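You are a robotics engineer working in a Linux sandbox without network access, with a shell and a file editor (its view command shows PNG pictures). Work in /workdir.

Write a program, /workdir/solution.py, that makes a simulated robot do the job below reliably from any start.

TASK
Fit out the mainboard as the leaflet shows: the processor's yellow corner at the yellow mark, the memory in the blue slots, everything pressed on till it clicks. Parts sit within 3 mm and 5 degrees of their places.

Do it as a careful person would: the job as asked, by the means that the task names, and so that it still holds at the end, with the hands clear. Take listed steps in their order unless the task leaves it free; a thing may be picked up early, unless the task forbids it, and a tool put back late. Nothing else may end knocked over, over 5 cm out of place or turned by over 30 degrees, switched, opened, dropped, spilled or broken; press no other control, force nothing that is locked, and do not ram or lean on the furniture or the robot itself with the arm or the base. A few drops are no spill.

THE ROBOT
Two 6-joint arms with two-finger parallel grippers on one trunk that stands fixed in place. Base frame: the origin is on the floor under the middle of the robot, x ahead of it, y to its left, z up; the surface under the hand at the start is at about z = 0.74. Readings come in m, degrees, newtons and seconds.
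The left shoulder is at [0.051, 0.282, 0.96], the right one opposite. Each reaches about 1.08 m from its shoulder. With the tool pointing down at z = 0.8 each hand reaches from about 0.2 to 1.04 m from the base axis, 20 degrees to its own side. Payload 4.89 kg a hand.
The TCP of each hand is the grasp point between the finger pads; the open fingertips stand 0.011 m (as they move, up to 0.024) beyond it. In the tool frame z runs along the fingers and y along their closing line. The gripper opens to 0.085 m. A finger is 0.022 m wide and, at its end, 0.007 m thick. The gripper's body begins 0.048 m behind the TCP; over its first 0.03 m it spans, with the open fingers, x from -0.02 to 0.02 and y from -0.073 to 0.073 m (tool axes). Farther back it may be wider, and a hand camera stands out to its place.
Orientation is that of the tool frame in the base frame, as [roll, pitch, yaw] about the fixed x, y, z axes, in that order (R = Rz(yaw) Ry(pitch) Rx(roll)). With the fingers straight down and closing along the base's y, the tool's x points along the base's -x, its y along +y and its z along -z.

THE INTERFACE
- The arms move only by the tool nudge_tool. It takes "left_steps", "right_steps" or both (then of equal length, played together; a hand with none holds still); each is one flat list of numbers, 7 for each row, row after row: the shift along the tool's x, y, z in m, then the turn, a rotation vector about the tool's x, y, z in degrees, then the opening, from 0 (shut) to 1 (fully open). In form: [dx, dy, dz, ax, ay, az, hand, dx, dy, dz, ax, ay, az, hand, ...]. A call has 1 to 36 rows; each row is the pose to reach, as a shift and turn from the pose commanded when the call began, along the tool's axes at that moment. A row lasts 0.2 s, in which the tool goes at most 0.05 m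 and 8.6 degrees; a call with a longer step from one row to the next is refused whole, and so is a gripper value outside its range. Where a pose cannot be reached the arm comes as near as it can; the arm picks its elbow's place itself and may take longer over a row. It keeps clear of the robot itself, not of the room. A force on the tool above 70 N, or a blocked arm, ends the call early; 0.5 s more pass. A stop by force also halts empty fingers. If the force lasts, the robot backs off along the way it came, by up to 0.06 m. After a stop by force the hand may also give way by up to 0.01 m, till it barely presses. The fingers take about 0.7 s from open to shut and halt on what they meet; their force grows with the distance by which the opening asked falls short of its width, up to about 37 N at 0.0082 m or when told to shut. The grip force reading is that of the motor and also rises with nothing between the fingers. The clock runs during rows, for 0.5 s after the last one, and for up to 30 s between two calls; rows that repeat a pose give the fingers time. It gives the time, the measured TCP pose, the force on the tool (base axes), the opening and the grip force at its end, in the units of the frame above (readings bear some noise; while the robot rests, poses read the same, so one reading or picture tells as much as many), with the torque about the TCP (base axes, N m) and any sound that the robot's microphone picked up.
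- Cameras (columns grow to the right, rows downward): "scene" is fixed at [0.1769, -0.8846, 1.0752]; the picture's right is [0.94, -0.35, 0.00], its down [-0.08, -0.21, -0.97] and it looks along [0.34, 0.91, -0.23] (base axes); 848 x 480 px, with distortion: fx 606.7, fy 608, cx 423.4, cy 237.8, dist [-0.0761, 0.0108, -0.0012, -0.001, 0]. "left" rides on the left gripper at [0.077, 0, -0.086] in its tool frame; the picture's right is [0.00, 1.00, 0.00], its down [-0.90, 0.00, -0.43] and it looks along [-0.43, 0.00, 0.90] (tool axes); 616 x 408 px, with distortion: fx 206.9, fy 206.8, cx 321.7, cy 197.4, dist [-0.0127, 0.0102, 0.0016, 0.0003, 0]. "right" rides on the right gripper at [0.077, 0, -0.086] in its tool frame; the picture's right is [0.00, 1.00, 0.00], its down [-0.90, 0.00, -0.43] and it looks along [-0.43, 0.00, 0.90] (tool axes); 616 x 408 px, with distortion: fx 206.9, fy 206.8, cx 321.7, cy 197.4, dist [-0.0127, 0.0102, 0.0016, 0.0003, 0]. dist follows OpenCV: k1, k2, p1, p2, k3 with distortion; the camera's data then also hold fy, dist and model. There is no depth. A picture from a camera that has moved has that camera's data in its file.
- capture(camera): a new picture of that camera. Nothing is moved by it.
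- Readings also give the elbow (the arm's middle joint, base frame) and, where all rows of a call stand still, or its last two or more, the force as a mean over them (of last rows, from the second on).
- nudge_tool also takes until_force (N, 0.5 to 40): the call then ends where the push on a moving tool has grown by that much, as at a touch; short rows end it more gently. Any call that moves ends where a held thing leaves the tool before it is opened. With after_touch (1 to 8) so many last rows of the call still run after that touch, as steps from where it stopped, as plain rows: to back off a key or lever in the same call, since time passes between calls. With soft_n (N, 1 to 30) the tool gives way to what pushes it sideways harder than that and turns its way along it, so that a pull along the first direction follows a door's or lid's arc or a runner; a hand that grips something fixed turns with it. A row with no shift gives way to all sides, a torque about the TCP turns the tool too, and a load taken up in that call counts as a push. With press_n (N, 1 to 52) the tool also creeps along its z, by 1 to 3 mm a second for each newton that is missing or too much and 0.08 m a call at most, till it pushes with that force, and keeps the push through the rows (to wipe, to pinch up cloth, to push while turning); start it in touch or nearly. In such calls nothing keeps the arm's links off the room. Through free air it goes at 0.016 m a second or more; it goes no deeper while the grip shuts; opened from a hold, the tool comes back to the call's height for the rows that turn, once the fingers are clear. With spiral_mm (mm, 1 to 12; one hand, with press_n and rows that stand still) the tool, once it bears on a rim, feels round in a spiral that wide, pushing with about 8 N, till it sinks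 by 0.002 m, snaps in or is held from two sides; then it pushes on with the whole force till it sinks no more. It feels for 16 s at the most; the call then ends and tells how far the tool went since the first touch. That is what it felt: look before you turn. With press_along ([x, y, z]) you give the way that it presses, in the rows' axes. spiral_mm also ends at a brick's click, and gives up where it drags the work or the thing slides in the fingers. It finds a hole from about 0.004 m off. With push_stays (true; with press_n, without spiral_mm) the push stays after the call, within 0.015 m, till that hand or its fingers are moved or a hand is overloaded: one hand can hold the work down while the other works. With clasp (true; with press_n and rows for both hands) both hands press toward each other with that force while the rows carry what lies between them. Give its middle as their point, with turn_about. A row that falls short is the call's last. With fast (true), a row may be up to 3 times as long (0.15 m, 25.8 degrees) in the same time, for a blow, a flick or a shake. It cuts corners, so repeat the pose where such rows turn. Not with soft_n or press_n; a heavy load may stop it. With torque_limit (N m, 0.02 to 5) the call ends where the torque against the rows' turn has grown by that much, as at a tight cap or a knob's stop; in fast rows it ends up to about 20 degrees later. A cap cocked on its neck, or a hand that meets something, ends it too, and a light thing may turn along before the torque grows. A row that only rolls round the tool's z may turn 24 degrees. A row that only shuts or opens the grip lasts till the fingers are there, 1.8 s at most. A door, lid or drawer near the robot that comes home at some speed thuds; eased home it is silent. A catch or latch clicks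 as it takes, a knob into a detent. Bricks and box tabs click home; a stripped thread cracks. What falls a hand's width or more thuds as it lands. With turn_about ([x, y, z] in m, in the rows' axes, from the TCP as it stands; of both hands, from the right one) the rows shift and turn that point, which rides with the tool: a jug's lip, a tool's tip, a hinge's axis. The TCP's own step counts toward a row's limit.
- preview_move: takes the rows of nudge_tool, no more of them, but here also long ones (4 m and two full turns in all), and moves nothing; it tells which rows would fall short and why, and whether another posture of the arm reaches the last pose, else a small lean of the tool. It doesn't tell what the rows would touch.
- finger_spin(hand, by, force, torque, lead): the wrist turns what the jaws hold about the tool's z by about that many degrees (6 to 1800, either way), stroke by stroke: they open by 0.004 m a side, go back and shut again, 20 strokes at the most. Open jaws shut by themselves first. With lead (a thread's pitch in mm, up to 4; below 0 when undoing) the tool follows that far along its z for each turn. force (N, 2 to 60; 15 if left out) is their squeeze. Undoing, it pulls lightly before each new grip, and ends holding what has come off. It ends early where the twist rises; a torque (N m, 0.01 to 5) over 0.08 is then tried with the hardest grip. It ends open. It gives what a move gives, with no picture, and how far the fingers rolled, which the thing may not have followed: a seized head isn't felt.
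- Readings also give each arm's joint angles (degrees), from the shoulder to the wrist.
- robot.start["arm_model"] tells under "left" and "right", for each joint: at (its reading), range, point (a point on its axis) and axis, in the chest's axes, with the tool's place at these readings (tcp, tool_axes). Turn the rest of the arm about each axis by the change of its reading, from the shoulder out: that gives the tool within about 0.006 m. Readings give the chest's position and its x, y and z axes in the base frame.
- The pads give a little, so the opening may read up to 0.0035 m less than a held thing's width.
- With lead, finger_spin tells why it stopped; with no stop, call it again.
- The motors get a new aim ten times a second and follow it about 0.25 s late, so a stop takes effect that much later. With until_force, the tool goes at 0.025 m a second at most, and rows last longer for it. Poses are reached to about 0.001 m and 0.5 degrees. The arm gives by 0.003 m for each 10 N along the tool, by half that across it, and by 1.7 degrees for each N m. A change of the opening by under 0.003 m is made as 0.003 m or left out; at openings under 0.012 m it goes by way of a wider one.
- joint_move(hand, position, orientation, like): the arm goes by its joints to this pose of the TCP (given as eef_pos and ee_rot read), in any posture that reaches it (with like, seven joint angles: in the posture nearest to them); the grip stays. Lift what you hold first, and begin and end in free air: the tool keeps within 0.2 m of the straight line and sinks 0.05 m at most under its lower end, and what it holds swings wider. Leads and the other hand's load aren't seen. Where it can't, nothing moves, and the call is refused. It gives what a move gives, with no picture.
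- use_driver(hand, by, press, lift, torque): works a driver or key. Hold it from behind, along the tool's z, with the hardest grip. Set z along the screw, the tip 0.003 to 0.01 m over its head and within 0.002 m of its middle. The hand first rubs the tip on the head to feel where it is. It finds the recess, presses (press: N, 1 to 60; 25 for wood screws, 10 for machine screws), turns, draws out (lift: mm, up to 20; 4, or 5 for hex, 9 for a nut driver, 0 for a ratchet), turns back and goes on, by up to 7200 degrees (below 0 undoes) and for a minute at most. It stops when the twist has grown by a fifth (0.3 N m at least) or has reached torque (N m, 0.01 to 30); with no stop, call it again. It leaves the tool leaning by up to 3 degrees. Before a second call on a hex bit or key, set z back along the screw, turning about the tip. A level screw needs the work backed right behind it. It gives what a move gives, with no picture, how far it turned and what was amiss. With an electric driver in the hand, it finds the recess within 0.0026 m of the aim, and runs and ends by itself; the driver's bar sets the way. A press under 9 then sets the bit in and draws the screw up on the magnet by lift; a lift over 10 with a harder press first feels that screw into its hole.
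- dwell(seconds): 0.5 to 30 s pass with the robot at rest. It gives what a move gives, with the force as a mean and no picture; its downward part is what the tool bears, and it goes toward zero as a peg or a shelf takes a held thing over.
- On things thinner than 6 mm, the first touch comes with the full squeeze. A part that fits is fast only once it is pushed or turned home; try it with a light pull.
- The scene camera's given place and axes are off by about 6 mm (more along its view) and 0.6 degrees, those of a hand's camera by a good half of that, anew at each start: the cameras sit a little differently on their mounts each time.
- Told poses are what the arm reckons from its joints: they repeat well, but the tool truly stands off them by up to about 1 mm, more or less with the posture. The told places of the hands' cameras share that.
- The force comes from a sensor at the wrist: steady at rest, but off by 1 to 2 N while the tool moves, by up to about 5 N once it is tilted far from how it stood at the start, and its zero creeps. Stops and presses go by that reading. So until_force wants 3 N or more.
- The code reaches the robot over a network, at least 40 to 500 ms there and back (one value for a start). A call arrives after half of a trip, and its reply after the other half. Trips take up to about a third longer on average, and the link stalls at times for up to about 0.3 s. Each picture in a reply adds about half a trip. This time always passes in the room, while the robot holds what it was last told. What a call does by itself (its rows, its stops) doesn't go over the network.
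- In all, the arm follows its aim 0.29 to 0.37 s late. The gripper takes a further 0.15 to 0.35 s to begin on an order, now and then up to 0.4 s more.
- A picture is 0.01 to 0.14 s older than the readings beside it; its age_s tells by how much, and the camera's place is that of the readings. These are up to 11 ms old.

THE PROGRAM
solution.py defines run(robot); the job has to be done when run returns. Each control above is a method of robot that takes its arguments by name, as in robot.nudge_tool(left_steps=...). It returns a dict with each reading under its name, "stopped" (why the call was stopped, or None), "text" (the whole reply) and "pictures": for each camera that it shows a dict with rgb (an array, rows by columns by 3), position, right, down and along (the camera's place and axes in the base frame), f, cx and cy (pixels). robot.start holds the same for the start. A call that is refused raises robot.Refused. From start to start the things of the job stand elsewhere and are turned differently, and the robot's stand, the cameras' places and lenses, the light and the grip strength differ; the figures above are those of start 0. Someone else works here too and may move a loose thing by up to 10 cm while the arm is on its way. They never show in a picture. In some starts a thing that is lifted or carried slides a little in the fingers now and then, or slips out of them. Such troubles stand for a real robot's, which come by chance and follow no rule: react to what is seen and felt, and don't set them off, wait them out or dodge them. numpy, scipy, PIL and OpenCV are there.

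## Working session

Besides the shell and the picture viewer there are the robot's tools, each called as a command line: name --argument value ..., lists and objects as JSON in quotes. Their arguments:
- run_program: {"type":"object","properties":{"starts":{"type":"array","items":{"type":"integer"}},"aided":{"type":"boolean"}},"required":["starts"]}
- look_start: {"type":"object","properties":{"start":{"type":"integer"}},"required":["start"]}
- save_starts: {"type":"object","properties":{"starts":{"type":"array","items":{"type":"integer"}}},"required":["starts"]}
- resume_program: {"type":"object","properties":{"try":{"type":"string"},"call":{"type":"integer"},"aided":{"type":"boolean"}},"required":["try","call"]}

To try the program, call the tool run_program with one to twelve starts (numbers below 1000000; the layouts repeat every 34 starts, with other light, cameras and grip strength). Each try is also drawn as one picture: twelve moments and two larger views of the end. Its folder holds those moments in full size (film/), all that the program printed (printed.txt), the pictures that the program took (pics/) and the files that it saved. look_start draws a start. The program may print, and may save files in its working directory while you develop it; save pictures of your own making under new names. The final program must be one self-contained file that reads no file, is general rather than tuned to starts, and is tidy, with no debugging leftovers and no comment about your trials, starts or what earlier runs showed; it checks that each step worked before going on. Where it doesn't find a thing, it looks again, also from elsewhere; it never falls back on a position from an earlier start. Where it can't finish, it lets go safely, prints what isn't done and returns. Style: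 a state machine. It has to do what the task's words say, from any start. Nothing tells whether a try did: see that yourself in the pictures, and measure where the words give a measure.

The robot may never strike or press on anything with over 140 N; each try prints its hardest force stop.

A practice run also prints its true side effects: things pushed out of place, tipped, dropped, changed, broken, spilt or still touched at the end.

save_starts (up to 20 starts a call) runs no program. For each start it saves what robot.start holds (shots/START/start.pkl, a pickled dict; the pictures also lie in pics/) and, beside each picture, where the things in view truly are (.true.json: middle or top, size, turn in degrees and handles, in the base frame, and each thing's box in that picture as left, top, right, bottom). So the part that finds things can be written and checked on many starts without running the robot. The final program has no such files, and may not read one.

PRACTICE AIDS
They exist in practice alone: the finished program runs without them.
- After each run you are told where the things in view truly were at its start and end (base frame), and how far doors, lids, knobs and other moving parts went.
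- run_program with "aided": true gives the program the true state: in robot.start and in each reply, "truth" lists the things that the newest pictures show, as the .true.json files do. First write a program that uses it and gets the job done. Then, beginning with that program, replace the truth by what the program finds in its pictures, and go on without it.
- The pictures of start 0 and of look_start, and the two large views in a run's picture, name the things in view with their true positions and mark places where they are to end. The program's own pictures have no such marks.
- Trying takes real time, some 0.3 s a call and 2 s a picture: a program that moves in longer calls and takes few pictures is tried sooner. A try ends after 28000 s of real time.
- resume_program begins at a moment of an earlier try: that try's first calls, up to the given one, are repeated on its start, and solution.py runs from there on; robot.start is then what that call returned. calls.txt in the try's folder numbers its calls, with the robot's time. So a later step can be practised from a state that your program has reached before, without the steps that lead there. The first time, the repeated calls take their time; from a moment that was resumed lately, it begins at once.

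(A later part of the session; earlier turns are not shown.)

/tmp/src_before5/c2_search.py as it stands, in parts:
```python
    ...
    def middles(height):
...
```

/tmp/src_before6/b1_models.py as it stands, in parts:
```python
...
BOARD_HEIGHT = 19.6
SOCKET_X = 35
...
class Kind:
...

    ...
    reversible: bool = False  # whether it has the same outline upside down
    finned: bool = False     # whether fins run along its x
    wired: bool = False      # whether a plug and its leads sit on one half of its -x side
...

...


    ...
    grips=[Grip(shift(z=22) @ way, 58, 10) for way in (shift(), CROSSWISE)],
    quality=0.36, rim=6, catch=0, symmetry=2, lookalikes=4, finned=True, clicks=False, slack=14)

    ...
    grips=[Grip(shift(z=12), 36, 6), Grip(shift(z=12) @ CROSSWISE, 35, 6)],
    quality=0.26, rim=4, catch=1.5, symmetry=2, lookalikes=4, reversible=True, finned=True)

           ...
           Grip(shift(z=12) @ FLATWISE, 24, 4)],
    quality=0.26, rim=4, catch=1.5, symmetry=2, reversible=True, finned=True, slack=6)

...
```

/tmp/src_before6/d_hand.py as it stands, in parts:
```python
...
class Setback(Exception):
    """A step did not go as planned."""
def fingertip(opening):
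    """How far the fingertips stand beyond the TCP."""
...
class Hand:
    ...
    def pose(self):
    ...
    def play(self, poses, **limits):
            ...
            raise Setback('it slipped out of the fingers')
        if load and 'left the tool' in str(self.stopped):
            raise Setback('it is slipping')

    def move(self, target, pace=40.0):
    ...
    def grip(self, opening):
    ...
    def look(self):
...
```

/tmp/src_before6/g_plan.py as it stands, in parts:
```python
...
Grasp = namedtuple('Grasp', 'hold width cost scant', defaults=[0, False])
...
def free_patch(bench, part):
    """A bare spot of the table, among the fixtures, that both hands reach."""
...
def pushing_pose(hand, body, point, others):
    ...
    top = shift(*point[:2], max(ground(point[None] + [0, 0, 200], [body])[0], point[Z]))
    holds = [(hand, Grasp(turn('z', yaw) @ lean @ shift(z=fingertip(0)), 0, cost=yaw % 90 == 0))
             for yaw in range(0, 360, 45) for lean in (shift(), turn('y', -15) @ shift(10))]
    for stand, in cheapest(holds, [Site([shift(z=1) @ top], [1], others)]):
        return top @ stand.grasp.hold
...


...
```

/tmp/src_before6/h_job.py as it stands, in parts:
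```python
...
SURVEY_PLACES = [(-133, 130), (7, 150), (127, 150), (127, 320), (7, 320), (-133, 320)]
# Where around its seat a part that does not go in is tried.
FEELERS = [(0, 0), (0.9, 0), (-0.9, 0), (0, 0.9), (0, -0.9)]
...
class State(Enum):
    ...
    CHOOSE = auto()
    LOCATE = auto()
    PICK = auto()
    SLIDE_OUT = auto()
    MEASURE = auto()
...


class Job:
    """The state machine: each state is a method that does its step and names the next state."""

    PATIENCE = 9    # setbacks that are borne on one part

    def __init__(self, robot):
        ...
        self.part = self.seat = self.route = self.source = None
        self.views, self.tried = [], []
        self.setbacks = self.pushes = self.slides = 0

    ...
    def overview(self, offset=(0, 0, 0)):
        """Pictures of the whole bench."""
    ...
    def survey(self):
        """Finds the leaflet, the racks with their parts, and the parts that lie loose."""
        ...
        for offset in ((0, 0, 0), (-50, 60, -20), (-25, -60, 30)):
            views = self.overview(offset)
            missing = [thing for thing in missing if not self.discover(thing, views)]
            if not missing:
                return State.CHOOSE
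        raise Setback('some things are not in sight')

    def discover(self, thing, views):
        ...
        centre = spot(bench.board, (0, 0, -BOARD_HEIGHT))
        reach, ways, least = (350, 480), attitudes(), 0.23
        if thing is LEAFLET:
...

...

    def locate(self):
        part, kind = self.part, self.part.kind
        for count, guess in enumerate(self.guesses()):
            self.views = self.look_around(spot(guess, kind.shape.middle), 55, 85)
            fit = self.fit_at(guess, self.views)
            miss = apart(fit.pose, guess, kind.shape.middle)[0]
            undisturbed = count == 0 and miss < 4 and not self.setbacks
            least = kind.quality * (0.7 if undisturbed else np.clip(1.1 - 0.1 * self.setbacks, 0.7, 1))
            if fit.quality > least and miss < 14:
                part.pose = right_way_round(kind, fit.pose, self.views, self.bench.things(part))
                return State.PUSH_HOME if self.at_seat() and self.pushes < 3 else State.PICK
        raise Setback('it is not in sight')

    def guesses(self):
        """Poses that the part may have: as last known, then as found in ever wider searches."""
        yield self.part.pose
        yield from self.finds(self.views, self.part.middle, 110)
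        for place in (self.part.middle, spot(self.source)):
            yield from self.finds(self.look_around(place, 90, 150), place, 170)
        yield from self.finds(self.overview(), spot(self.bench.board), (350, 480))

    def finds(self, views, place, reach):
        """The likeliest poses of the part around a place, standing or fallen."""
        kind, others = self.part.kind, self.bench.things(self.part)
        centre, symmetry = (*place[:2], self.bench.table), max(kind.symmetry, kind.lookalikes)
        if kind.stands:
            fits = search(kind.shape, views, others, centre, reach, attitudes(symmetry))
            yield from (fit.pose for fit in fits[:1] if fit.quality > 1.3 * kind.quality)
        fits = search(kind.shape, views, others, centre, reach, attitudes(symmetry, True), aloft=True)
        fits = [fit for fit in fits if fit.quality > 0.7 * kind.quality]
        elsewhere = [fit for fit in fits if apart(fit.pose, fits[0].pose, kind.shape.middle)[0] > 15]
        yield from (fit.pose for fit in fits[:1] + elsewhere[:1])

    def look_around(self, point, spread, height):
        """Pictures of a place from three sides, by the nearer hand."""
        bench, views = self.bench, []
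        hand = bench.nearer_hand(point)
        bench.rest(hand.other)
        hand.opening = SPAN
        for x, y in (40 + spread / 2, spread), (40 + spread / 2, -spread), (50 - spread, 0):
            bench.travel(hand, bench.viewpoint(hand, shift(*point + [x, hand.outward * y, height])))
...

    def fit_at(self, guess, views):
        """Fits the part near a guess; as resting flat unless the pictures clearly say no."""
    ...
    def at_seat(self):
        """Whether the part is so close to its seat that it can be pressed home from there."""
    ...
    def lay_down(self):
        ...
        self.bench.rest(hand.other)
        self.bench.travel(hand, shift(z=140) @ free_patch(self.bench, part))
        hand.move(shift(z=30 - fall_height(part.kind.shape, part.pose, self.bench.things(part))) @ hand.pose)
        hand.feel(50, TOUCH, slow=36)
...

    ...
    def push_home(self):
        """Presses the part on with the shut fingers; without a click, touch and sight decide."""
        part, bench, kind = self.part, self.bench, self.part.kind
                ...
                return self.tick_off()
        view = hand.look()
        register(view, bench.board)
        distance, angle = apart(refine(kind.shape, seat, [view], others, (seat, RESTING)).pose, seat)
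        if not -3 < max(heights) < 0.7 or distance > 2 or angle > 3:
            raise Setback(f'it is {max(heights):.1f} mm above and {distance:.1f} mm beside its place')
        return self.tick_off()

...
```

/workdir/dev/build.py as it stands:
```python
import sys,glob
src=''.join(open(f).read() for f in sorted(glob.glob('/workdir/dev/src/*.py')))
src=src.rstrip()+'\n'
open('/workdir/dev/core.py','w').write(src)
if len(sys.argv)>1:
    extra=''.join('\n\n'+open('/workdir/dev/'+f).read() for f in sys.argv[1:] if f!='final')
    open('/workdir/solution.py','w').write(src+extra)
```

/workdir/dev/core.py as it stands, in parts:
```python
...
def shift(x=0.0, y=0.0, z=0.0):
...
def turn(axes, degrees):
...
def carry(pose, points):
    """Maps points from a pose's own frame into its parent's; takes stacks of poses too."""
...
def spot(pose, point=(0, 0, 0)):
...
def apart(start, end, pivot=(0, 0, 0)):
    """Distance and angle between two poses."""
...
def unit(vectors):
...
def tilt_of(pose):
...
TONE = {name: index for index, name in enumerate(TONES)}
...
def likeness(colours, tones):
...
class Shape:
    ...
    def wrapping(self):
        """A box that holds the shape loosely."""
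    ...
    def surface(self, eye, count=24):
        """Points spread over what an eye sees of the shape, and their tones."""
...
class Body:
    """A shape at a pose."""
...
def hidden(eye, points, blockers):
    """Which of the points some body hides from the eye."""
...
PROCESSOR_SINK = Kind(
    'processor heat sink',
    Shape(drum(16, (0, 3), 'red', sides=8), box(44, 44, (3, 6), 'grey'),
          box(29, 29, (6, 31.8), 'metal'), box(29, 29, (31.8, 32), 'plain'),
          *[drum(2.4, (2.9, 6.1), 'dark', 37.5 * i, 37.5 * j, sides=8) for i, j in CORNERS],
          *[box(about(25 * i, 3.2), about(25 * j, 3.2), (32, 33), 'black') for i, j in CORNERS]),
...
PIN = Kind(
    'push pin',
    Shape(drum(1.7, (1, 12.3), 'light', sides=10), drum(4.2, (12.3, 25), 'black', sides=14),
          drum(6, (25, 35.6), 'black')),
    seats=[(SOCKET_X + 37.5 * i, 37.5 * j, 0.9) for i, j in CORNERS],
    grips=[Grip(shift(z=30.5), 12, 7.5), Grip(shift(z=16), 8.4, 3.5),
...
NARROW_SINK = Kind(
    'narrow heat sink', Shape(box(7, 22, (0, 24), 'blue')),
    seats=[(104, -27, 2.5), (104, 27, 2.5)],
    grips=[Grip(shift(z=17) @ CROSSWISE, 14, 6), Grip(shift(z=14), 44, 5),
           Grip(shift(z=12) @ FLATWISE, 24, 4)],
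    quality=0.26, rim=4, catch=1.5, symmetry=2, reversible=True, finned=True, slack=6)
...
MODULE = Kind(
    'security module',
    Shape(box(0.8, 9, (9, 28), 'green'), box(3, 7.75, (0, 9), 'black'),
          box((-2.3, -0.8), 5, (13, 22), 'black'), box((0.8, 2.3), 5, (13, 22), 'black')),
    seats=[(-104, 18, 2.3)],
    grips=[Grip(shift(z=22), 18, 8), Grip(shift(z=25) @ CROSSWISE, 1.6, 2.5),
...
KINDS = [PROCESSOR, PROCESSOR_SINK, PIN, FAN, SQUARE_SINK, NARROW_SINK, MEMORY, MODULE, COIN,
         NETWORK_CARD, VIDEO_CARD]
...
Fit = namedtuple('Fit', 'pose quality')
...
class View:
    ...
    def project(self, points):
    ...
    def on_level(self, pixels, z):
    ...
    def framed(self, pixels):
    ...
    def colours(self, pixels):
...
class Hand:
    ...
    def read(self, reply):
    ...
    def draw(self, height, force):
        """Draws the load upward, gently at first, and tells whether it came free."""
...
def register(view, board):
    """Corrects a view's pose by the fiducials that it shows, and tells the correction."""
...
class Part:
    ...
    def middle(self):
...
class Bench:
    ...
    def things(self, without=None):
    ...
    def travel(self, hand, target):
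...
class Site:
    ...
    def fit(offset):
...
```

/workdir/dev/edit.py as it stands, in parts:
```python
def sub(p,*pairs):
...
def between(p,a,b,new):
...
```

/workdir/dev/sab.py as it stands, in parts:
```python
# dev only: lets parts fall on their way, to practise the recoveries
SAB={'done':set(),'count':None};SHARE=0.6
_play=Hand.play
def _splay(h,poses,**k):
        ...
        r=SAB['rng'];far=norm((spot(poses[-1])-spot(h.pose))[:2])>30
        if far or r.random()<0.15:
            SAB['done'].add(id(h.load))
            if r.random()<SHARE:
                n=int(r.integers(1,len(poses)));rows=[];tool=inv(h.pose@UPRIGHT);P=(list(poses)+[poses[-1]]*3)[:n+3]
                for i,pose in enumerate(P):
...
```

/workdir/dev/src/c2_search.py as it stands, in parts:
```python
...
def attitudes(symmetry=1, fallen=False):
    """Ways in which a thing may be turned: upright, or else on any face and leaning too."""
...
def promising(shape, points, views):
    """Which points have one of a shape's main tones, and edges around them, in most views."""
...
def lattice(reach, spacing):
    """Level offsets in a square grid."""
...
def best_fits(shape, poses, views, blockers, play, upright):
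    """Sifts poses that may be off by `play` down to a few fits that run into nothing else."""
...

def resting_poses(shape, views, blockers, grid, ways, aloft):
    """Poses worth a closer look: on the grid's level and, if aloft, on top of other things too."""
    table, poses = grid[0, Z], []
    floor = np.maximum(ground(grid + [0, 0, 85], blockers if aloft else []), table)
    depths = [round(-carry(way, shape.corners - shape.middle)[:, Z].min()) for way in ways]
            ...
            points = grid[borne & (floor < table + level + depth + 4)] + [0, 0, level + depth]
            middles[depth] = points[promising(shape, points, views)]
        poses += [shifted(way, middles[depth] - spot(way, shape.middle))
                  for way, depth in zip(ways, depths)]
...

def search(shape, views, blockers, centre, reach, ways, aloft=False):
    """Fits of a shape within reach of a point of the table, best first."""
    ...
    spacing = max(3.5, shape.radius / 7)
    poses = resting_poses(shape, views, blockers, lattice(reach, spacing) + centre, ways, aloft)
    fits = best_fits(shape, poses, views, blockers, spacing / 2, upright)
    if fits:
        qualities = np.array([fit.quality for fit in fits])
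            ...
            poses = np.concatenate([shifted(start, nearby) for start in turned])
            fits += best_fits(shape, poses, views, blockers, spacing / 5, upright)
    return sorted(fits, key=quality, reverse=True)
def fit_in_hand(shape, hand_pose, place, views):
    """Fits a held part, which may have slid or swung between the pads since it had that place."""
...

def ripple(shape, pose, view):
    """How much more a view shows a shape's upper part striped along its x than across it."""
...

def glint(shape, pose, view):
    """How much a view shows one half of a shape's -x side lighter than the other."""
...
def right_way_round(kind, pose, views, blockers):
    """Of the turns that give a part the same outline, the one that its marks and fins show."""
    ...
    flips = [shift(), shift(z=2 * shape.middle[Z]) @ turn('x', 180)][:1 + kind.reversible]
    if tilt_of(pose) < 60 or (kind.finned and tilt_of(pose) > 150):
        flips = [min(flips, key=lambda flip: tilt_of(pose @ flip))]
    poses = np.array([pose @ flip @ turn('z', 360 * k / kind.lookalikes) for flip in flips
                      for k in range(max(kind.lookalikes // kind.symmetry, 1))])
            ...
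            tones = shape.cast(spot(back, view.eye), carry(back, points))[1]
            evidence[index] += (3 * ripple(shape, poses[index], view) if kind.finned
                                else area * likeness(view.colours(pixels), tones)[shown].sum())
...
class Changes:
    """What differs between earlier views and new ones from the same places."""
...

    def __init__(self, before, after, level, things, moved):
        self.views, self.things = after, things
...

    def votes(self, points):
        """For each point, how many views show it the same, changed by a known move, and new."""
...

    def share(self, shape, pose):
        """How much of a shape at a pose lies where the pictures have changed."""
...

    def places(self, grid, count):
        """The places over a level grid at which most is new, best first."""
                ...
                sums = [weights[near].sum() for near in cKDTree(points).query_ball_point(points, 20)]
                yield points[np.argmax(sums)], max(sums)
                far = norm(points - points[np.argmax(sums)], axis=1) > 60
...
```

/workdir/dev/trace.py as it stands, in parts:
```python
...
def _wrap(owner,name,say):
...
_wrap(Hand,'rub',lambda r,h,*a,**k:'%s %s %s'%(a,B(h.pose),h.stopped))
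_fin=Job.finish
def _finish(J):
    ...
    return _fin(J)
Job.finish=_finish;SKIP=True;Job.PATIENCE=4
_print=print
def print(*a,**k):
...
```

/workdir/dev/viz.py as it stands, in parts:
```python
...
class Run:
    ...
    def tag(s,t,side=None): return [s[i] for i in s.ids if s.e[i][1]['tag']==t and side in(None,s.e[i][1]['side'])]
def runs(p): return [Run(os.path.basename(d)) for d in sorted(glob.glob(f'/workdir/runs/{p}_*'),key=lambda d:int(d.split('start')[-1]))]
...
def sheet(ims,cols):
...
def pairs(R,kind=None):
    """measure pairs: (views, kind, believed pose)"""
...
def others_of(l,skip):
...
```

View /tmp/m.png

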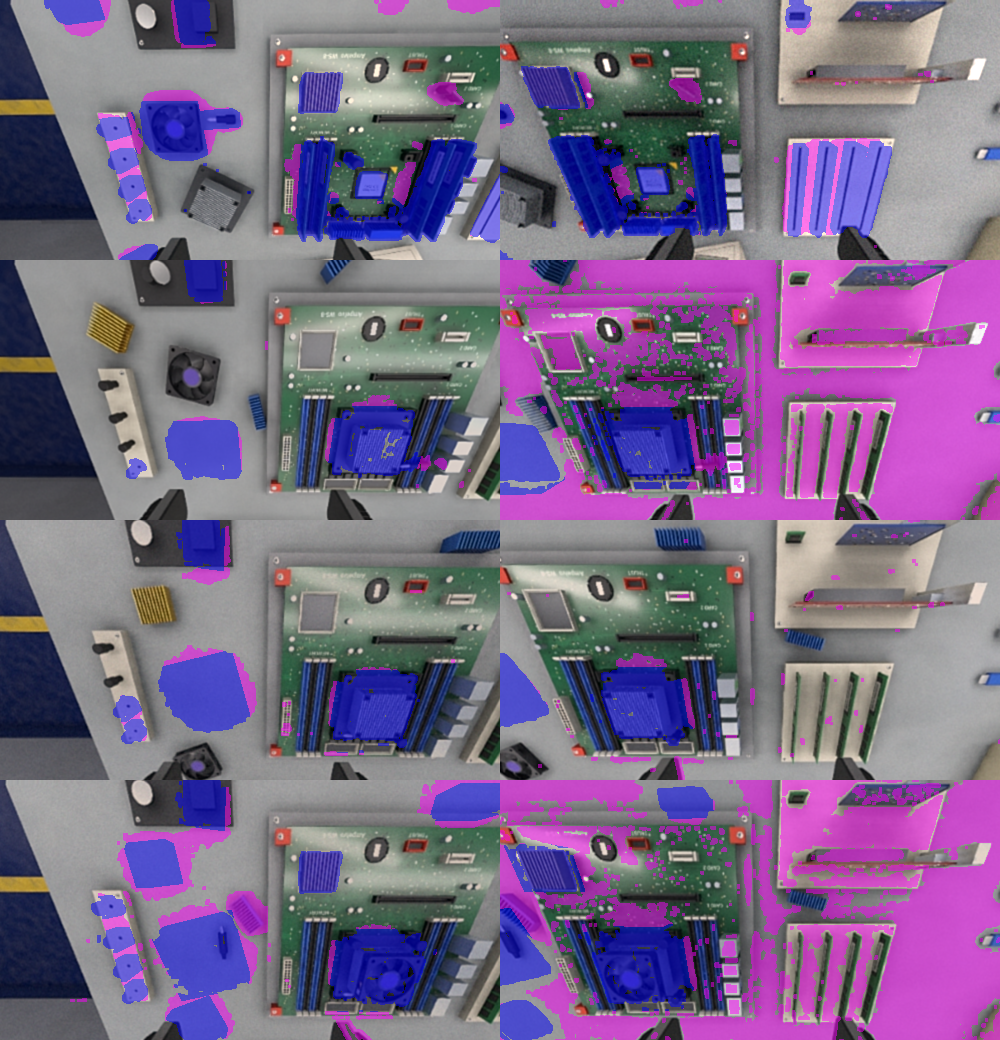

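```bash
cd /workdir/dev; python3 - <<'EOF'
from edit import *
import inspect,edit
print(inspect.getsource(edit))
EOF
python3 - <<'EOF'
import re
p='/workdir/dev/src/c2_search.py';s=open(p).read()
a=s.index('    def __init__(self, before, after, level');b=s.index('    def votes(self')
s=s[:a]+'''    def __init__(self, before, after, level, things, gone, come):
        self.views, self.things, self.masks = after, things, []
        for old, new in zip(before, after):
            bare = likeness(new.rgb, TONE['light']) > 0.5
            explained = self.cover(new, come) | self.cover(new, gone) & bare
            self.masks.append(self.differs(old, new, level) * (self.NEW - explained))

    @staticmethod
    def differs(old, new, level):
        pixels = np.stack(np.meshgrid(*map(np.arange, new.size)), -1)
        then = old.colours(old.project(new.on_level(pixels.reshape(-1, 2), level)).reshape(pixels.shape))
        then *= np.median((new.rgb / then.clip(1))[then.min(-1) > 80], 0)
        near = np.ones((3, 3))
        excess = np.maximum(new.rgb - cv2.dilate(then, near), cv2.erode(then, near) - new.rgb).clip(0)
        differs = norm(cv2.GaussianBlur(excess, (0, 0), 1), axis=-1) > 7 + 0.11 * norm(then, axis=-1)
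        return cv2.dilate(differs.astype(np.uint8), near)

    @staticmethod
    def cover(view, bodies):
        mask = np.zeros(view.size[::-1], np.uint8)
        for body in bodies:
            corners = view.project(carry(body.pose, body.shape.wrapping.corners))
            cv2.fillConvexPoly(mask, cv2.convexHull(corners.astype(np.int32)), 1)
        return cv2.dilate(mask, np.ones((5, 5)))

'''+s[b:]
open(p,'w').write(s)
EOF
cat >> viz.py <<'EOF'
def lost(d,a,b,k):
    R=Run(d);S=R.tag('survey')[:12]
    L=[R[i] for i in R.ids if a<R.e[i][1]['n']<=b][-12:]
    l=L[-1].l;first=[R.e[i][1] for i in R.ids if R.e[i][1]['tag']=='locate'][0]
    j=[j for j,(kk,p,h,s) in enumerate(l['parts']) if KINDS[kk] is k and not s and apart(p,first['parts'][j][1])[0]>20][0]
    gone=[Body(KINDS[kk].shape,p0) for n,((kk,p,h,s),(_,p0,_,_)) in enumerate(zip(l['parts'],first['parts'])) if s or n==j]
    come=[Body(KINDS[kk].shape,p) for kk,p,h,s in l['parts'] if s]
    return R,L,l,j,Changes(S,L,752,others_of(l,j),gone,come)
LOST=[('017_start0',927,953,MODULE),('017_start11',183,208,PIN),('017_start13',291,316,PIN),('017_start13',699,725,NARROW_SINK)]
EOF
./py <<'EOF'
ims=[]
for d,a,b,k in LOST:
    R,L,l,j,C=lost(d,a,b,k)
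    c=spot(l['board'],(0,0,-19.6));P=list(C.places(lattice((350,480),4)+c,5))
    print(d,k.name,*['%s %.1f'%(spot(inv(l['board']),p).round(),s) for p,s in P])
    for n in (1,7):
        im=np.clip(L[n].rgb,0,255).astype(np.uint8);m=C.masks[n];im[m==1]=im[m==1]//2+[0,0,127];im[m==2]=im[m==2]//2+[127,0,127];ims.append(im[:260,60:560])
sheet(ims,2)
EOF
```

```text
def sub(p,*pairs):
    s=open(p).read()
    for a,b in pairs:
        assert a in s,(p,a);s=s.replace(a,b)
    open(p,'w').write(s)
def between(p,a,b,new):
    s=open(p).read();i=s.index(a);j=s.index(b,i+1) if b else len(s)
    open(p,'w').write(s[:i]+new+s[j:])

017_start0 security module [-144. -228.  -14.] 42.2 [-72.  60.   3.] 25.2 [ 41. 296.  -5.] 23.1 [ -72. -256.  -17.] 21.3 [ 16. 216.  -5.] 15.6
017_start11 push pin [-144. -212.   -3.] 36.8 [60. 64. 10.] 16.0 [  60. -288.  -17.] 5.1 [ 32. -52.   3.] 3.6 [   8. -240.  -17.] 1.6
017_start13 push pin [-140. -204.   -3.] 36.8 [40. 52.  3.] 10.2 [ 32. -52.   3.] 3.6 [  16. -172.  -17.] 0.5 [  40. -336.   -0.] 0.0
017_start13 narrow heat sink [ -24. -160.  -17.] 64.0 [-140. -204.   -3.] 37.1 [-175.  464.  -17.] 17.2 [40. 52.  3.] 13.8 [-160.   68.  -17.] 9.5
```

```bash
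cd /workdir/dev; python3 - <<'EOF'
from edit import *
p='src/c2_search.py'
sub(p,("explained = self.cover(new, come) | self.cover(new, gone) & bare","explained = self.cover(new, come, 5) | self.cover(new, gone, 31) & bare"),
("def cover(view, bodies):","def cover(view, bodies, margin):"),("np.ones((5, 5)))\n\n    def votes","np.ones((margin, margin)))\n\n    def votes"),
("def resting_poses(shape, views, blockers, grid, ways, aloft):","def resting_poses(shape, views, blockers, grid, ways, changes):"),
('on the grid\'s level and, if aloft, on top of other things too.','on the grid\'s level or, given changes, wherever there are some.'),
("blockers if aloft else []","blockers if changes else []"),
("""            middles[depth] = points[promising(shape, points, views)]
""","""            points = points[promising(shape, points, views)]
            middles[depth] = points[changes.novelty(points) > 0.25] if changes else points
"""),
("ways, aloft=False):","ways, changes=None):"),("+ centre, ways, aloft)","+ centre, ways, changes)"),
("""    fits = best_fits(shape, poses, views, blockers, spacing / 2, upright)
""","""    weighed = changes.weighed if changes else lambda shape, fit: fit
    fits = [weighed(shape, fit) for fit in best_fits(shape, poses, views, blockers, spacing / 2, upright)]
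"""),
("fits += best_fits(shape, poses, views, blockers, spacing / 5, upright)","fits += [weighed(shape, fit) for fit in best_fits(shape, poses, views, blockers, spacing / 5, upright)]"))
between(p,"    def share(self","    def places(self",'''    def novelty(self, points):
        """From 0 for points that look as they did to 1 for those at which something is new."""
        same, explained, new = self.votes(points)
        return (new + 0.6 * explained + 0.3) / (same + explained + new + 0.5)

    def weighed(self, shape, fit):
        """Marks a fit down if it rests on what has been there all along."""
        points = np.vstack([shape.surface(spot(inv(fit.pose), view.eye), 5)[0] for view in self.views])
        novelty = self.novelty(carry(fit.pose, points)).mean()
        return Fit(fit.pose, fit.quality * np.interp(novelty, (0.15, 0.7), (0.4, 1)))

''')
EOF
./py <<'EOF'
for (d,a,b,k),ns in zip(LOST,[(903,967),(148,156),(272,284),(738,665)]):
    R,L,l,j,C=lost(d,a,b,k);J=job_at(l,j)
    tr=[np.array(t['centre'])*1e3 for t in sum([v.l['truth'] for v in L],[]) if t['name']==k.name and t['tilt']>45][0]
    for n in ns:
        V=[R[i] for i in R.ids if R.e[i][1]['n']<=n][-3:]
        for reach in (50,110):
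            t=time.time();F=search(k.shape,V,J.bench.things(J.part),(*tr[:2]+[7,9],J.bench.table),reach,attitudes(max(k.symmetry,k.lookalikes),True),C)
            print(k.name,n,reach,'%.0fs'%(time.time()-t),*['%.0f:%.2f'%(norm(spot(f.pose,k.shape.middle)-tr),f.quality) for f in F[:8]])
EOF
```

```text
security module 903 50 3s 3:0.28 3:0.27 3:0.27 8:0.13 12:0.10 61:0.08 15:0.08 64:0.07
security module 903 110 6s 132:0.21 134:0.18 133:0.17 135:0.17 131:0.17 130:0.12 125:0.05 126:0.04
security module 967 50 3s 2:0.24 2:0.23 1:0.18 11:0.15 11:0.15 4:0.11 9:0.10 59:0.09
security module 967 110 6s 2:0.24 2:0.24 9:0.11 6:0.08 9:0.06 10:0.04
push pin 148 50 2s 2:0.39 2:0.38 4:0.29 16:0.22 16:0.20 15:0.18 1:0.14 13:0.09
push pin 148 110 3s 2:0.37 2:0.37 82:0.12 82:0.11 13:0.09 81:0.09 71:0.08 71:0.07
push pin 156 50 2s 2:0.35 2:0.35 2:0.35 2:0.35 24:0.10 13:0.09 32:0.08 31:0.07
push pin 156 110 2s 2:0.35 2:0.35 2:0.34 2:0.34 13:0.09
push pin 272 50 2s 10:0.22 10:0.21 6:0.21 14:0.15 50:0.11 20:0.10 41:0.10 39:0.10
push pin 272 110 3s 10:0.22 11:0.22 6:0.20 24:0.13 51:0.10 41:0.09 40:0.09 15:0.09
push pin 284 50 2s 2:0.41 2:0.37 9:0.24 18:0.15 24:0.13 24:0.12 24:0.11 15:0.09
push pin 284 110 3s 2:0.37 5:0.29 9:0.24 73:0.11 14:0.10 24:0.10 19:0.09 63:0.08
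narrow heat sink 738 50 2s 1:0.44 1:0.44 1:0.44 1:0.44 19:0.20 17:0.16 17:0.14 26:0.14
narrow heat sink 738 110 2s 1:0.44 1:0.44 1:0.44 1:0.44 19:0.20 17:0.16 17:0.14 26:0.14
narrow heat sink 665 50 2s 2:0.56 1:0.56 1:0.56 1:0.56 7:0.25 15:0.16 15:0.05 36:0.05
narrow heat sink 665 110 3s 2:0.56 1:0.56 1:0.56 1:0.56 15:0.16 128:0.11 120:0.11 125:0.11
```

```bash
cd /workdir/dev; ./py <<'EOF'
ims=[]
acc={}
for R in runs('016')+runs('017')+runs('015'):
    for ids,i,j,k,P in located(R):
        if not k.finned or tilt_of(P)>5: continue
        hx,hy,top=k.shape.corners.max(0)
        if k is PROCESSOR_SINK: hx=hy=20;top=32
        ys=np.arange(-hy+2,hy-2,0.5);F=np.arange(0.18,0.4,0.01)
        for n in ids:
            v=R[n];pts=np.stack(np.meshgrid(np.linspace(-.5,.5,5)*hx,ys,[top],indexing='ij'),-1)[:,:,0]
            g=v.colours(v.project(carry(P,pts))).max(-1).mean(0);g=(g/g.mean()-1)*np.hanning(len(g))
            acc.setdefault((k.name,R.name),[]).append(np.abs(np.exp(2j*np.pi*F[:,None]*ys)@g)/len(g)*4)
for key,A in acc.items():
    A=np.array(A);b=A.mean(0).argmax();print(key,'pitch %.2f'%(1/F[b]),A[:,b])
R=Run('017_start0')
for ids,i,j,k,P in located(R):
    if k is NARROW_SINK and tilt_of(P)>5: ims+=[draw(R[n],[],spot(P,k.shape.middle),35,300) for n in ids]
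R=Run('017_start13')
for ids,i,j,k,P in located(R):
    if k is NARROW_SINK and tilt_of(P)>45: ims+=[draw(R[n],[],spot(P,k.shape.middle),35,300) for n in ids]
sheet(ims,3)
EOF
```

```text
Traceback (most recent call last):
  File "/workdir/dev/_tmp.py", line 4, in <module>
    for R in runs('016')+runs('017')+runs('015'):
                                     ~~~~^^^^^^^
  File "/workdir/dev/viz.py", line 19, in runs
    def runs(p): return [Run(os.path.basename(d)) for d in sorted(glob.glob(f'/workdir/runs/{p}_*'),key=lambda d:int(d.split('start')[-1]))]
                         ~~~^^^^^^^^^^^^^^^^^^^^^
  File "/workdir/dev/viz.py", line 9, in __init__
    s.log=pickle.load(open(d+'/log.pkl','rb'))
                      ~~~~^^^^^^^^^^^^^^^^^^^
FileNotFoundError: [Errno 2] No such file or directory: '/workdir/runs/015_start24/log.pkl'
```

View /tmp/m.png

```text
The path /tmp/m.png does not exist. Please provide a valid path.
```

```bash
cd /workdir/dev; ./py <<'EOF'
ims=[]
acc={}
for R in runs('016')+runs('017'):
    for ids,i,j,k,P in located(R):
        if not k.finned or tilt_of(P)>5: continue
        hx,hy,top=k.shape.corners.max(0)
        if k is PROCESSOR_SINK: hx=hy=20;top=32
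        ys=np.arange(-hy+2,hy-2,0.5);F=np.arange(0.18,0.4,0.005)
        for n in ids:
            v=R[n];pts=np.stack(np.meshgrid(np.linspace(-.5,.5,5)*hx,ys,[top],indexing='ij'),-1)[:,:,0]
            g=v.colours(v.project(carry(P,pts))).max(-1).mean(0);g=(g/g.mean()-1)*np.hanning(len(g))
            acc.setdefault((k.name,R.name),[]).append(np.abs(np.exp(2j*np.pi*F[:,None]*ys)@g)/len(g)*4)
for key,A in acc.items():
    A=np.array(A);b=A.mean(0).argmax();print(key,'pitch %.2f'%(1/F[b]),A[:,b])
R=Run('017_start0')
for ids,i,j,k,P in located(R):
    if k is NARROW_SINK and tilt_of(P)>5: ims+=[draw(R[n],[],spot(P,k.shape.middle),35,300) for n in ids]
R=Run('017_start13')
for ids,i,j,k,P in located(R):
    if k is NARROW_SINK and tilt_of(P)>45: ims+=[draw(R[n],[],spot(P,k.shape.middle),35,300) for n in ids]
sheet(ims,3)
EOF
```

```text
('processor heat sink', '17') pitch 2.99 [0.61 0.48 0.37]
('square heat sink', '17') pitch 3.85 [0.59 0.61 0.56]
('narrow heat sink', '17') pitch 3.92 [0.66 0.47 0.29 0.59 0.5  0.28]
('processor heat sink', '23') pitch 2.99 [0.56 0.49 0.37]
('square heat sink', '23') pitch 3.85 [0.46 0.55 0.62]
('narrow heat sink', '23') pitch 3.85 [0.54 0.52 0.25 0.49 0.52 0.29]
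('processor heat sink', '0') pitch 2.99 [0.58 0.42 0.21 0.57 0.43 0.22 0.55 0.41 0.2 ]
('square heat sink', '0') pitch 3.85 [0.33 0.25 0.47 0.16 0.24 0.46]
('narrow heat sink', '0') pitch 3.92 [0.24 0.23 0.24 0.39 0.52 0.06]
('processor heat sink', '11') pitch 2.99 [0.39 0.33 0.28]
('processor heat sink', '13') pitch 2.99 [0.47 0.47 0.19 0.47 0.49 0.2 ]
('square heat sink', '13') pitch 3.85 [0.66 0.65 0.27 0.6  0.64 0.22]
('narrow heat sink', '13') pitch 3.92 [0.38 0.47 0.22 0.49 0.43 0.05 0.53 0.45 0.12 0.52 0.42 0.04]
```

View /tmp/m.png

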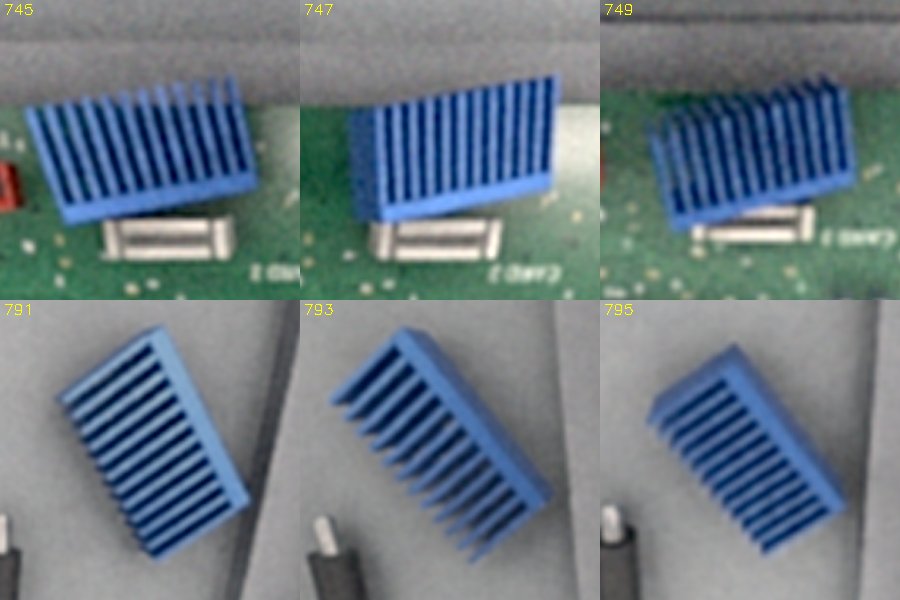

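```bash
cd /workdir/dev; python3 - <<'EOF'
from edit import *
p='src/c2_search.py'
between(p,"def ripple(","def glint(",'''def ripple(kind, pose, view, blockers):
    """How well a view shows stripes where a part has fins, and none where it has its sole."""
    block = max((part.corners for part in kind.shape.prisms), key=lambda corners: np.ptp(corners[:, Z]))
    (side, end, top), foot = block.max(0), block[:, Z].min()
    lines = [(0, top, (0, 0, 1), 2), (0, foot, (0, 0, -1), -2)]
    lines += [(way * side, z, (way, 0, 0), weight) for way in (1, -1)
              for z, weight in ((foot + 2, -1), ((foot + top) / 2, 1), (top - 2, 1))]
    along, total = np.arange(-0.7 * end, 0.7 * end, 0.5), 0
    wave = np.hanning(len(along)) * np.exp(2j * np.pi * along / kind.fins)
    for x, z, normal, weight in lines:
        points = carry(pose @ shift(x, 0, z), np.outer(along, (0, 1, 0)))
        pixels = view.project(points)
        shown = view.framed(pixels) & ~hidden(view.eye, points, [*blockers, *view.hands])
        light = view.colours(pixels).max(-1) + 1
        stripes = 4 * abs(np.mean(wave * (light / light.mean() - 1)))
        facing = pose[:3, :3] @ normal @ unit(view.eye - points.mean(0))
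        total += weight * (stripes - 0.12) * max(facing - 0.2, 0) * (shown.mean() > 0.8)
    return total


''')
sub(p,("""    if tilt_of(pose) < 60 or (kind.finned and tilt_of(pose) > 150):
        flips = [min(flips, key=lambda flip: tilt_of(pose @ flip))]
""",""),("(3 * ripple(shape, poses[index], view) if kind.finned","(40 * ripple(kind, poses[index], view, blockers) if kind.fins"),
("yield points[np.argmax(sums)], max(sums)","yield points[np.argmax(sums)]"))
p='src/b1_models.py'
sub(p,("    finned: bool = False     # whether fins run along its x","    fins: float = 0.0        # the pitch of the fins that run along its x, if it has any"),
("lookalikes=4, finned=True, clicks=False","lookalikes=4, fins=3, clicks=False"),("reversible=True, finned=True)","reversible=True, fins=3.85)"),("finned=True, slack=6","fins=3.9, slack=6"))
p='src/d_hand.py'
sub(p,("""        if load and 'left the tool' in str(self.stopped):
""","""        if load and 'left the tool' in str(self.stopped):
            load.holder.grip(0)
"""))
p='src/g_plan.py'
sub(p,("""    holds = [(hand, Grasp(turn('z', yaw) @ lean @ shift(z=fingertip(0)), 0, cost=yaw % 90 == 0))
             for yaw in range(0, 360, 45) for lean in (shift(), turn('y', -15) @ shift(10))]
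""","""    leans = shift(), turn('y', -15) @ shift(10), turn('y', 40) @ shift(-11)
    holds = [(hand, Grasp(turn('z', yaw) @ lean @ shift(z=fingertip(0)), 0, cost=yaw % 90 == 0))
             for yaw in range(0, 360, 45) for lean in leans]
"""))
p='src/h_job.py'
sub(p,("    LOCATE = auto()\n","    LOCATE = auto()\n    SEARCH = auto()\n"),("PATIENCE = 9 ","PATIENCE = 12 "),
("        self.views, self.tried = [], []\n","        self.first_views, self.origins, self.tried = [], {}, []\n"),
("""            views = self.overview(offset)
""","""            views = self.overview(offset)
            self.first_views = self.first_views if any(offset) else views
"""),
("""            if not missing:
""","""            if not missing:
                self.origins = {part: part.body for part in self.bench.parts}
"""),
("reach, ways, least = (350, 480), attitudes(), 0.23","reach, ways, least = BENCH_REACH, attitudes(), 0.23"),
("# Where around its seat","BENCH_REACH = (350, 480)    # how far from the board things are looked for\n# Where around its seat"),
("""    def look_around(self, point, spread, height):""","""    def look_around(self, point, spread=55, height=85):"""),
("""        self.bench.travel(hand, shift(z=140) @ free_patch(self.bench, part))
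""","""        # A lying part is easiest to take up when its top points at the robot.
        heading = -np.degrees(np.arctan2(-part.place[Y, Z], 0.1 - part.place[X, Z]))
        patch = free_patch(self.bench, part) @ turn('z', np.clip(heading, -110, 110))
        self.bench.travel(hand, shift(z=140) @ patch @ shift(*-spot(part.place, part.kind.shape.middle)[:2]))
"""))
between(p,"    def locate(self):","    def look_around(",'''    def locate(self):
        """Takes a close look at the part where it is thought to be."""
        part, kind = self.part, self.part.kind
        fit = self.inspect(part.pose)
        miss = apart(fit.pose, part.pose, kind.shape.middle)[0]
        undisturbed = miss < 4 and not self.setbacks
        if miss > 14 or fit.quality < kind.quality * (0.7 if undisturbed else 1):
            return State.SEARCH
        return self.found_at(fit.pose)

    def search(self):
        """Looks for a part that was moved or has fallen, by what has changed since the survey."""
        bench, kind = self.bench, self.part.kind
        gone = [body for part, body in self.origins.items() if part.seated or part is self.part]
        known = [body for body in gone if spot(body.pose)[Z] > bench.table + 10]
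        known += [part.body for part in bench.parts if part.seated]
        changes = Changes(self.first_views, self.overview(), bench.table + 12, bench.things(self.part),
                          gone, known)
        best = Fit(None, 0)
        for guess in self.guesses(changes):
            fit = self.inspect(guess)
            plain = kind.stands and tilt_of(fit.pose) < 3 and fit.quality > 1.3 * kind.quality
            best = max(best, fit if plain else changes.weighed(kind.shape, fit), key=quality)
            if best.quality > kind.quality:
                break
        if best.quality < 0.6 * kind.quality:
            raise Setback('it is not in sight')
        return self.found_at(best.pose)

    def guesses(self, changes):
        """Poses that a lost part may have: where something is new, along its way, or anywhere."""
        bench, part, kind = self.bench, self.part, self.part.kind
        centre = spot(bench.board, (0, 0, -BOARD_HEIGHT))

        def finds(views, place, reach, fallen=True):
            fits = search(kind.shape, views, bench.things(part), (*place[:2], bench.table), reach,
                          attitudes(max(kind.symmetry, kind.lookalikes), fallen), fallen and changes)
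            return [fit.pose for fit in fits[:1] if fit.quality > 0.55 * kind.quality]

        for place in changes.places(lattice(BENCH_REACH, 4) + centre, 4 + self.setbacks):
            yield from finds(self.look_around(place), place, 30 + kind.shape.radius)
        for place in (part.middle, spot(self.source), spot(bench.board, (SOCKET_X, 0, 15))):
            views = self.look_around(place, 90, 140 - 5 * self.setbacks)
            yield from finds(views, place, 60)
            yield from finds(views, place, 140)
        yield from finds(changes.views, centre, BENCH_REACH, fallen=not kind.stands)

    def found_at(self, pose):
        self.part.pose = pose
        return State.PUSH_HOME if self.at_seat() and self.pushes < 3 else State.PICK

    def inspect(self, guess):
        """The part's pose near a guess, from close pictures."""
        kind = self.part.kind
        views = self.look_around(spot(guess, kind.shape.middle))
        fit = self.fit_at(guess, views)
        return Fit(right_way_round(kind, fit.pose, views, self.bench.things(self.part)), fit.quality)

''')
sub(p,("""        view = hand.look()
        register(view, bench.board)
        distance, angle""","""        view = hand.look()
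        if kind.clicks and hand.clicks == clicks:
            raise Setback('it does not click')
        register(view, bench.board)
        distance, angle"""),("Presses the part on with the shut fingers; without a click, touch and sight decide.","Presses the part on with the shut fingers; where no click is due, touch and sight decide."))
EOF
./py <<'EOF'
for R in runs('016')+runs('017'):
    for ids,i,j,k,P in located(R):
        if not k.fins: continue
        V=[R[n] for n in ids];O=others_of(V[0].l,j);F=shift(z=2*k.shape.middle[Z])@turn('x',180)
        print(R.name,k.name[:6],'t%.0f'%tilt_of(P),np.round([40*sum(ripple(k,P@T,v,O) for v in V) for T in [shift(),turn('z',90),F,F@turn('z',90)][:4 if k.reversible else 2:1+(k is NARROW_SINK)]]),end=' | ')
    for V,k,P in pairs(R):
        if not k.fins: continue
        h=V[0].hands[0].pose;P=fit_in_hand(k.shape,h,inv(h)@P,V).pose;F=shift(z=2*k.shape.middle[Z])@turn('x',180)
        print('HELD',R.name,k.name[:6],'t%.0f'%tilt_of(P),np.round([40*sum(ripple(k,P@T,v,[]) for v in V) for T in [shift(),turn('z',90),F,F@turn('z',90)][:4 if k.reversible else 2:1+(k is NARROW_SINK)]]),end=' | ')
    print()
EOF
```

```text
17 proces t0 [ 63. -18.] | 17 square t0 [ 87. -20. -87.  19.] | 17 narrow t0 [ 66. -65.] | 17 narrow t0 [ 62. -62.] | 

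23 proces t0 [ 62. -16.] | 23 square t0 [ 80. -14. -80.  13.] | 23 narrow t0 [ 65. -66.] | 23 narrow t0 [ 60. -59.] | 
0 proces t0 [ 48. -20.] | 0 proces t0 [ 50. -21.] | 0 proces t0 [ 46. -19.] | 0 square t0 [ 41. -20. -41.  19.] | 0 square t0 [ 28. -21. -28.  20.] | 0 narrow t0 [ 23. -23.] | 0 narrow t0 [ 36. -38.] | 0 narrow t90 [46. -4.] | HELD 0 narrow t92 [18.  4.] | HELD 0 narrow t14 [-7.  7.] | 
11 proces t0 [ 38. -19.] | 
13 proces t0 [ 45. -15.] | 13 proces t0 [ 46. -19.] | 13 square t0 [ 72. -16. -73.  15.] | 13 square t0 [ 67. -18. -68.  18.] | 13 narrow t0 [ 44. -45.] | 13 narrow t90 [53.  4.] | 13 narrow t0 [ 37. -37.] | 13 narrow t0 [ 46. -47.] | 13 narrow t0 [ 38. -38.] | HELD 13 narrow t31 [12. -6.] | 
```

```bash
cd /workdir/dev; python3 - <<'EOF'
from edit import *
sub('src/h_job.py',("        if kind.clicks and hand.clicks == clicks:\n","        if kind.clicks and hand.clicks == clicks and not (kind.sunken and self.pushes > 2):\n"))
sub('sab.py',("if far or r.random()<0.15:","if far or r.random()<0.6:"),("n=int(r.integers(1,len(poses)))","n=int(r.integers(1,len(poses)*(0.8 if far else 1)+1))"))
sub('trace.py',("Job.PATIENCE=4","Job.PATIENCE=6"),("_fin=Job.finish","_wrap(Changes,'weighed',lambda r,c,sh,f:'%.2f'%r.quality if _sys._getframe(2).f_code.co_name=='search' and 'self' in _sys._getframe(2).f_locals else '')\n_fin=Job.finish"))
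EOF
cat mk; cat mock.py | head -70; cat st.py
```

```text
#!/bin/bash
# mk mode first last
cd /workdir/dev; python3 build.py; export OMP_NUM_THREADS=1 OPENBLAS_NUM_THREADS=1; m=$(( ($2+$3)/2 ))
timeout 560 python3 mock.py $1 $2 $m > /tmp/a.txt 2>&1 & timeout 560 python3 mock.py $1 $m $3 > /tmp/b.txt 2>&1; wait
cat /tmp/a.txt /tmp/b.txt | sed -E 's/[a-z ]+, PICK: the fingers cannot get at it;//g; s/ +/ /g; s/heat sink//g' | cut -c1-${4:-230} | head -${5:-25}
# kinematic dry run: python3 mock.py mode first last   (mode: plain | moved | drop)
import sys,os,time,pickle,collections
import core
from core import *
os.chdir('/workdir');import tab
mode=sys.argv[1]
class Robot:
    start=pickle.load(open('shots/0/start.pkl','rb'));Refused=KeyError
W=collections.Counter();ST=['']
def play(h,poses,**k):
    assert len(poses)<=36
    prev=h.pose
    for p in poses:
        d,a=apart(prev,p);prev=p
        if d>50 or a>8.6: W['LONGROW '+ST[0]]+=1
    if not all(map(h.reaches,poses)): W['unreach '+ST[0]+sys._getframe(1).f_code.co_name+sys._getframe(2).f_code.co_name]+=1
    h.reading=poses[-1];W['calls']+=1
    if not h.load: h.width=h.opening
Hand.play=play
def feel(h,depth,force,way=(0,0,-1),slow=24):
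    brisk=max(depth-slow,0);assert np.ceil(brisk/15)+np.ceil((depth-brisk)/1.5)+1<=36
    t=tuple(way)==(0,0,-1) and bool(h.load or h.opening==0)
    h.reading=shift(*np.array(way)*(depth-(7 if h.load else 6)*t))@h.pose;return t
Hand.feel=feel
def press(h,level,f): h.reading=shift(z=level-h.pose[2,3])@h.pose;h.clicks+=1;return True
Hand.press=press;Hand.look=lambda h:None
core.calibrate=lambda v,b:(np.eye(4),b);core.register=lambda v,b:np.eye(4)
core.refine=lambda s,p,*a:Fit(p,1);core.right_way_round=lambda k,p,*a:p;core.fit_in_hand=lambda s,h,p,v:Fit(h@p,1)
def seize(J,st):
    st.hand.reading=J.part.pose@st.grasp.hold;st.hand.opening=0;st.hand.width=st.grasp.width;J.part.hand_to(st.hand)
Job.seize=seize
for s in State:
    if s is not State.DONE:
        def w(J,f=getattr(Job,s.name.lower()),n=s.name): ST[0]=n+' '+(J.part.kind.name[:9] if J.part else '');return f(J)
        setattr(Job,s.name.lower(),w)
core.print=lambda *a:W.update([' '.join(a)[:70]]) if 'fitted out' not in a[0] else 0
NAMES={k.name:k for k in KINDS};Job.PATIENCE=2
_fin=Job.finish
def fin(J):
    if J.todo and J.part:
        p=inv(J.bench.board)@J.source;W['SKIP %s %s y%.0f t%.0f'%(J.part.kind.name,spot(p,J.part.kind.shape.middle).round(),yaw_of(p),tilt_of(p))]+=1
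        if J.part.holder: J.part.hand_to(None)
        for h in J.bench.hands: h.reading=shift(420,h.outward*480,1000)
        return J.tick_off()
    return _fin(J)
Job.finish=fin
_ch=Job.choose
def choose(J):
    r=_ch(J)
    if r is State.LOCATE and mode=='drop':
        p=J.part;sh=p.kind.shape;b=J.bench;O=b.things(p)
        for _ in range(300):
            a=[shift(),turn('x',90),turn('x',-90),turn('y',90),turn('y',-90)][rng.integers(5)];e=np.ptp(carry(a,sh.corners),axis=0)
            if e[2]>1.8*e[:2].min(): continue
            u=rng.random();c=p.middle*u+spot(J.seat)*(1-u)+rng.normal(size=3)*25
            P=bedded(sh,shift(*c[:2],950)@turn('z',rng.uniform(0,360) if sh.radius<50 else rng.normal()*25)@a@shift(*-sh.middle),O);P=shift(z=-fall_height(sh,P,O))@P
            m=spot(P,sh.middle);low=carry(P,sh.corners)[:,2].min()
            if (ground(m+lattice(4,4),O)>low-1).mean()>.6: p.pose=J.source=P;break
    return r
Job.choose=choose
_lo=Job.locate
def locate(J):
    p=J.part
    if J.tried or J.slides:
        O=J.bench.things(p);P=shift(z=40)@bedded(p.kind.shape,p.pose,O);p.pose=shift(z=-fall_height(p.kind.shape,P,O))@P
    return _lo(J)
Job.locate=locate
_way=Bench.way
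def way(b,h,t):
    try: return _way(b,h,t)
import sys,glob,re
# per part: states passed, force of the click, setbacks
for d in sorted(glob.glob('/workdir/runs/%s*'%sys.argv[1]),key=lambda d:int(d.split('start')[-1])):
    out=[];cur=None;c={}
    for l in open(d+'/trace.txt'):
        m=re.match(r' *(\d+) +\d+ (.*)',l)
        if not m: continue
        n,t=m.groups()
        m=re.match(r'== (\w+) (.*)',t)
        if m:
            if m[1]=='choose': cur=None
            elif m[1]=='finish': pass
            elif m[2]:
                if cur is None: cur=[{'processor':'cpu','processor heat sink':'sink','push pin':'pin','cooler fan':'fan'}.get(m[2],m[2][:3])+n+':'];out.append(cur)
                cur.append({'locate':'l','pick':'p','insert':'i','push_home':'u','measure':'M','recover':'','set_down':'S','lay_down':'L','hand_over':'H'}.get(m[1],'?'))
        m=re.search(r'feel (.) \S+ (\S+)N.*clicks (\d+)',t)
        if m and cur:
            if int(m[3])>c.get(m[1],0): cur.append(m[2])
            c[m[1]]=int(m[3])
        if t.startswith('!!'):
            w=[v for k,v in {'slip':'slip','left the':'slip','in sight':'sight','cannot get at':'noget','stands':'stands','closed to':'closed','met some':'met','no longer':'gone','free way':'noway','come free':'stuck','beside':'beside','not meet':'nomeet','fell short':'short'}.items() if k in t]
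            (cur if cur else out).append('('+(w[0] if w else t[3:60])+')')
        if t.startswith('SKIP') and cur: cur.append('SKIP!')
    print(d.split('/')[-1],n,' '.join(s for s in map(''.join,out) if len(sys.argv)>2 or not re.search(r':lpiu?\d*$',s)))
```

```bash
cd /workdir/dev; sed -i "s/'hand_over':'H'}/'hand_over':'H','search':'F','slide_out':'R'}/; s/'fell short':'short'/'fell short':'short','not click':'noclick','not get around':'slid'/" st.py; ./mk drop 0 16 230 20
```

```text
0 [0. 0.] 386 34s network card, SLIDE_OUT: the fingers could not get around it
1 [200. -50.] 389 38s unreach PICK processordrawpick; unreach INSERT processormovetravel; SKIP narrow  [ -4. -217. -8.] y-45 t0
4 [50. 0.] 402 71s processor, SLIDE_OUT: the fingers could not get around it; network card, SLIDE_OUT: the fingers could not get around it
5 [ 150. -150.] 374 32s memory stick, SLIDE_OUT: the fingers could not get around it
9 [150. 0.] 360 52s SKIP narrow  [ -4. -217. -8.] y135 t0
10 [ 50. -50.] 378 29s security module, SLIDE_OUT: the fingers could not get around it
11 [ 150. -100.] 374 28s network card, SLIDE_OUT: the fingers could not get around it
13 [ 150. -100.] 366 44s memory stick, SLIDE_OUT: the fingers could not get around it
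```

```bash
cd /workdir/dev; sed -i 's/SHARE=0.6/SHARE=0.5/' sab.py; python3 build.py harness.py trace.py sab.py
```

```text
(no output)
```

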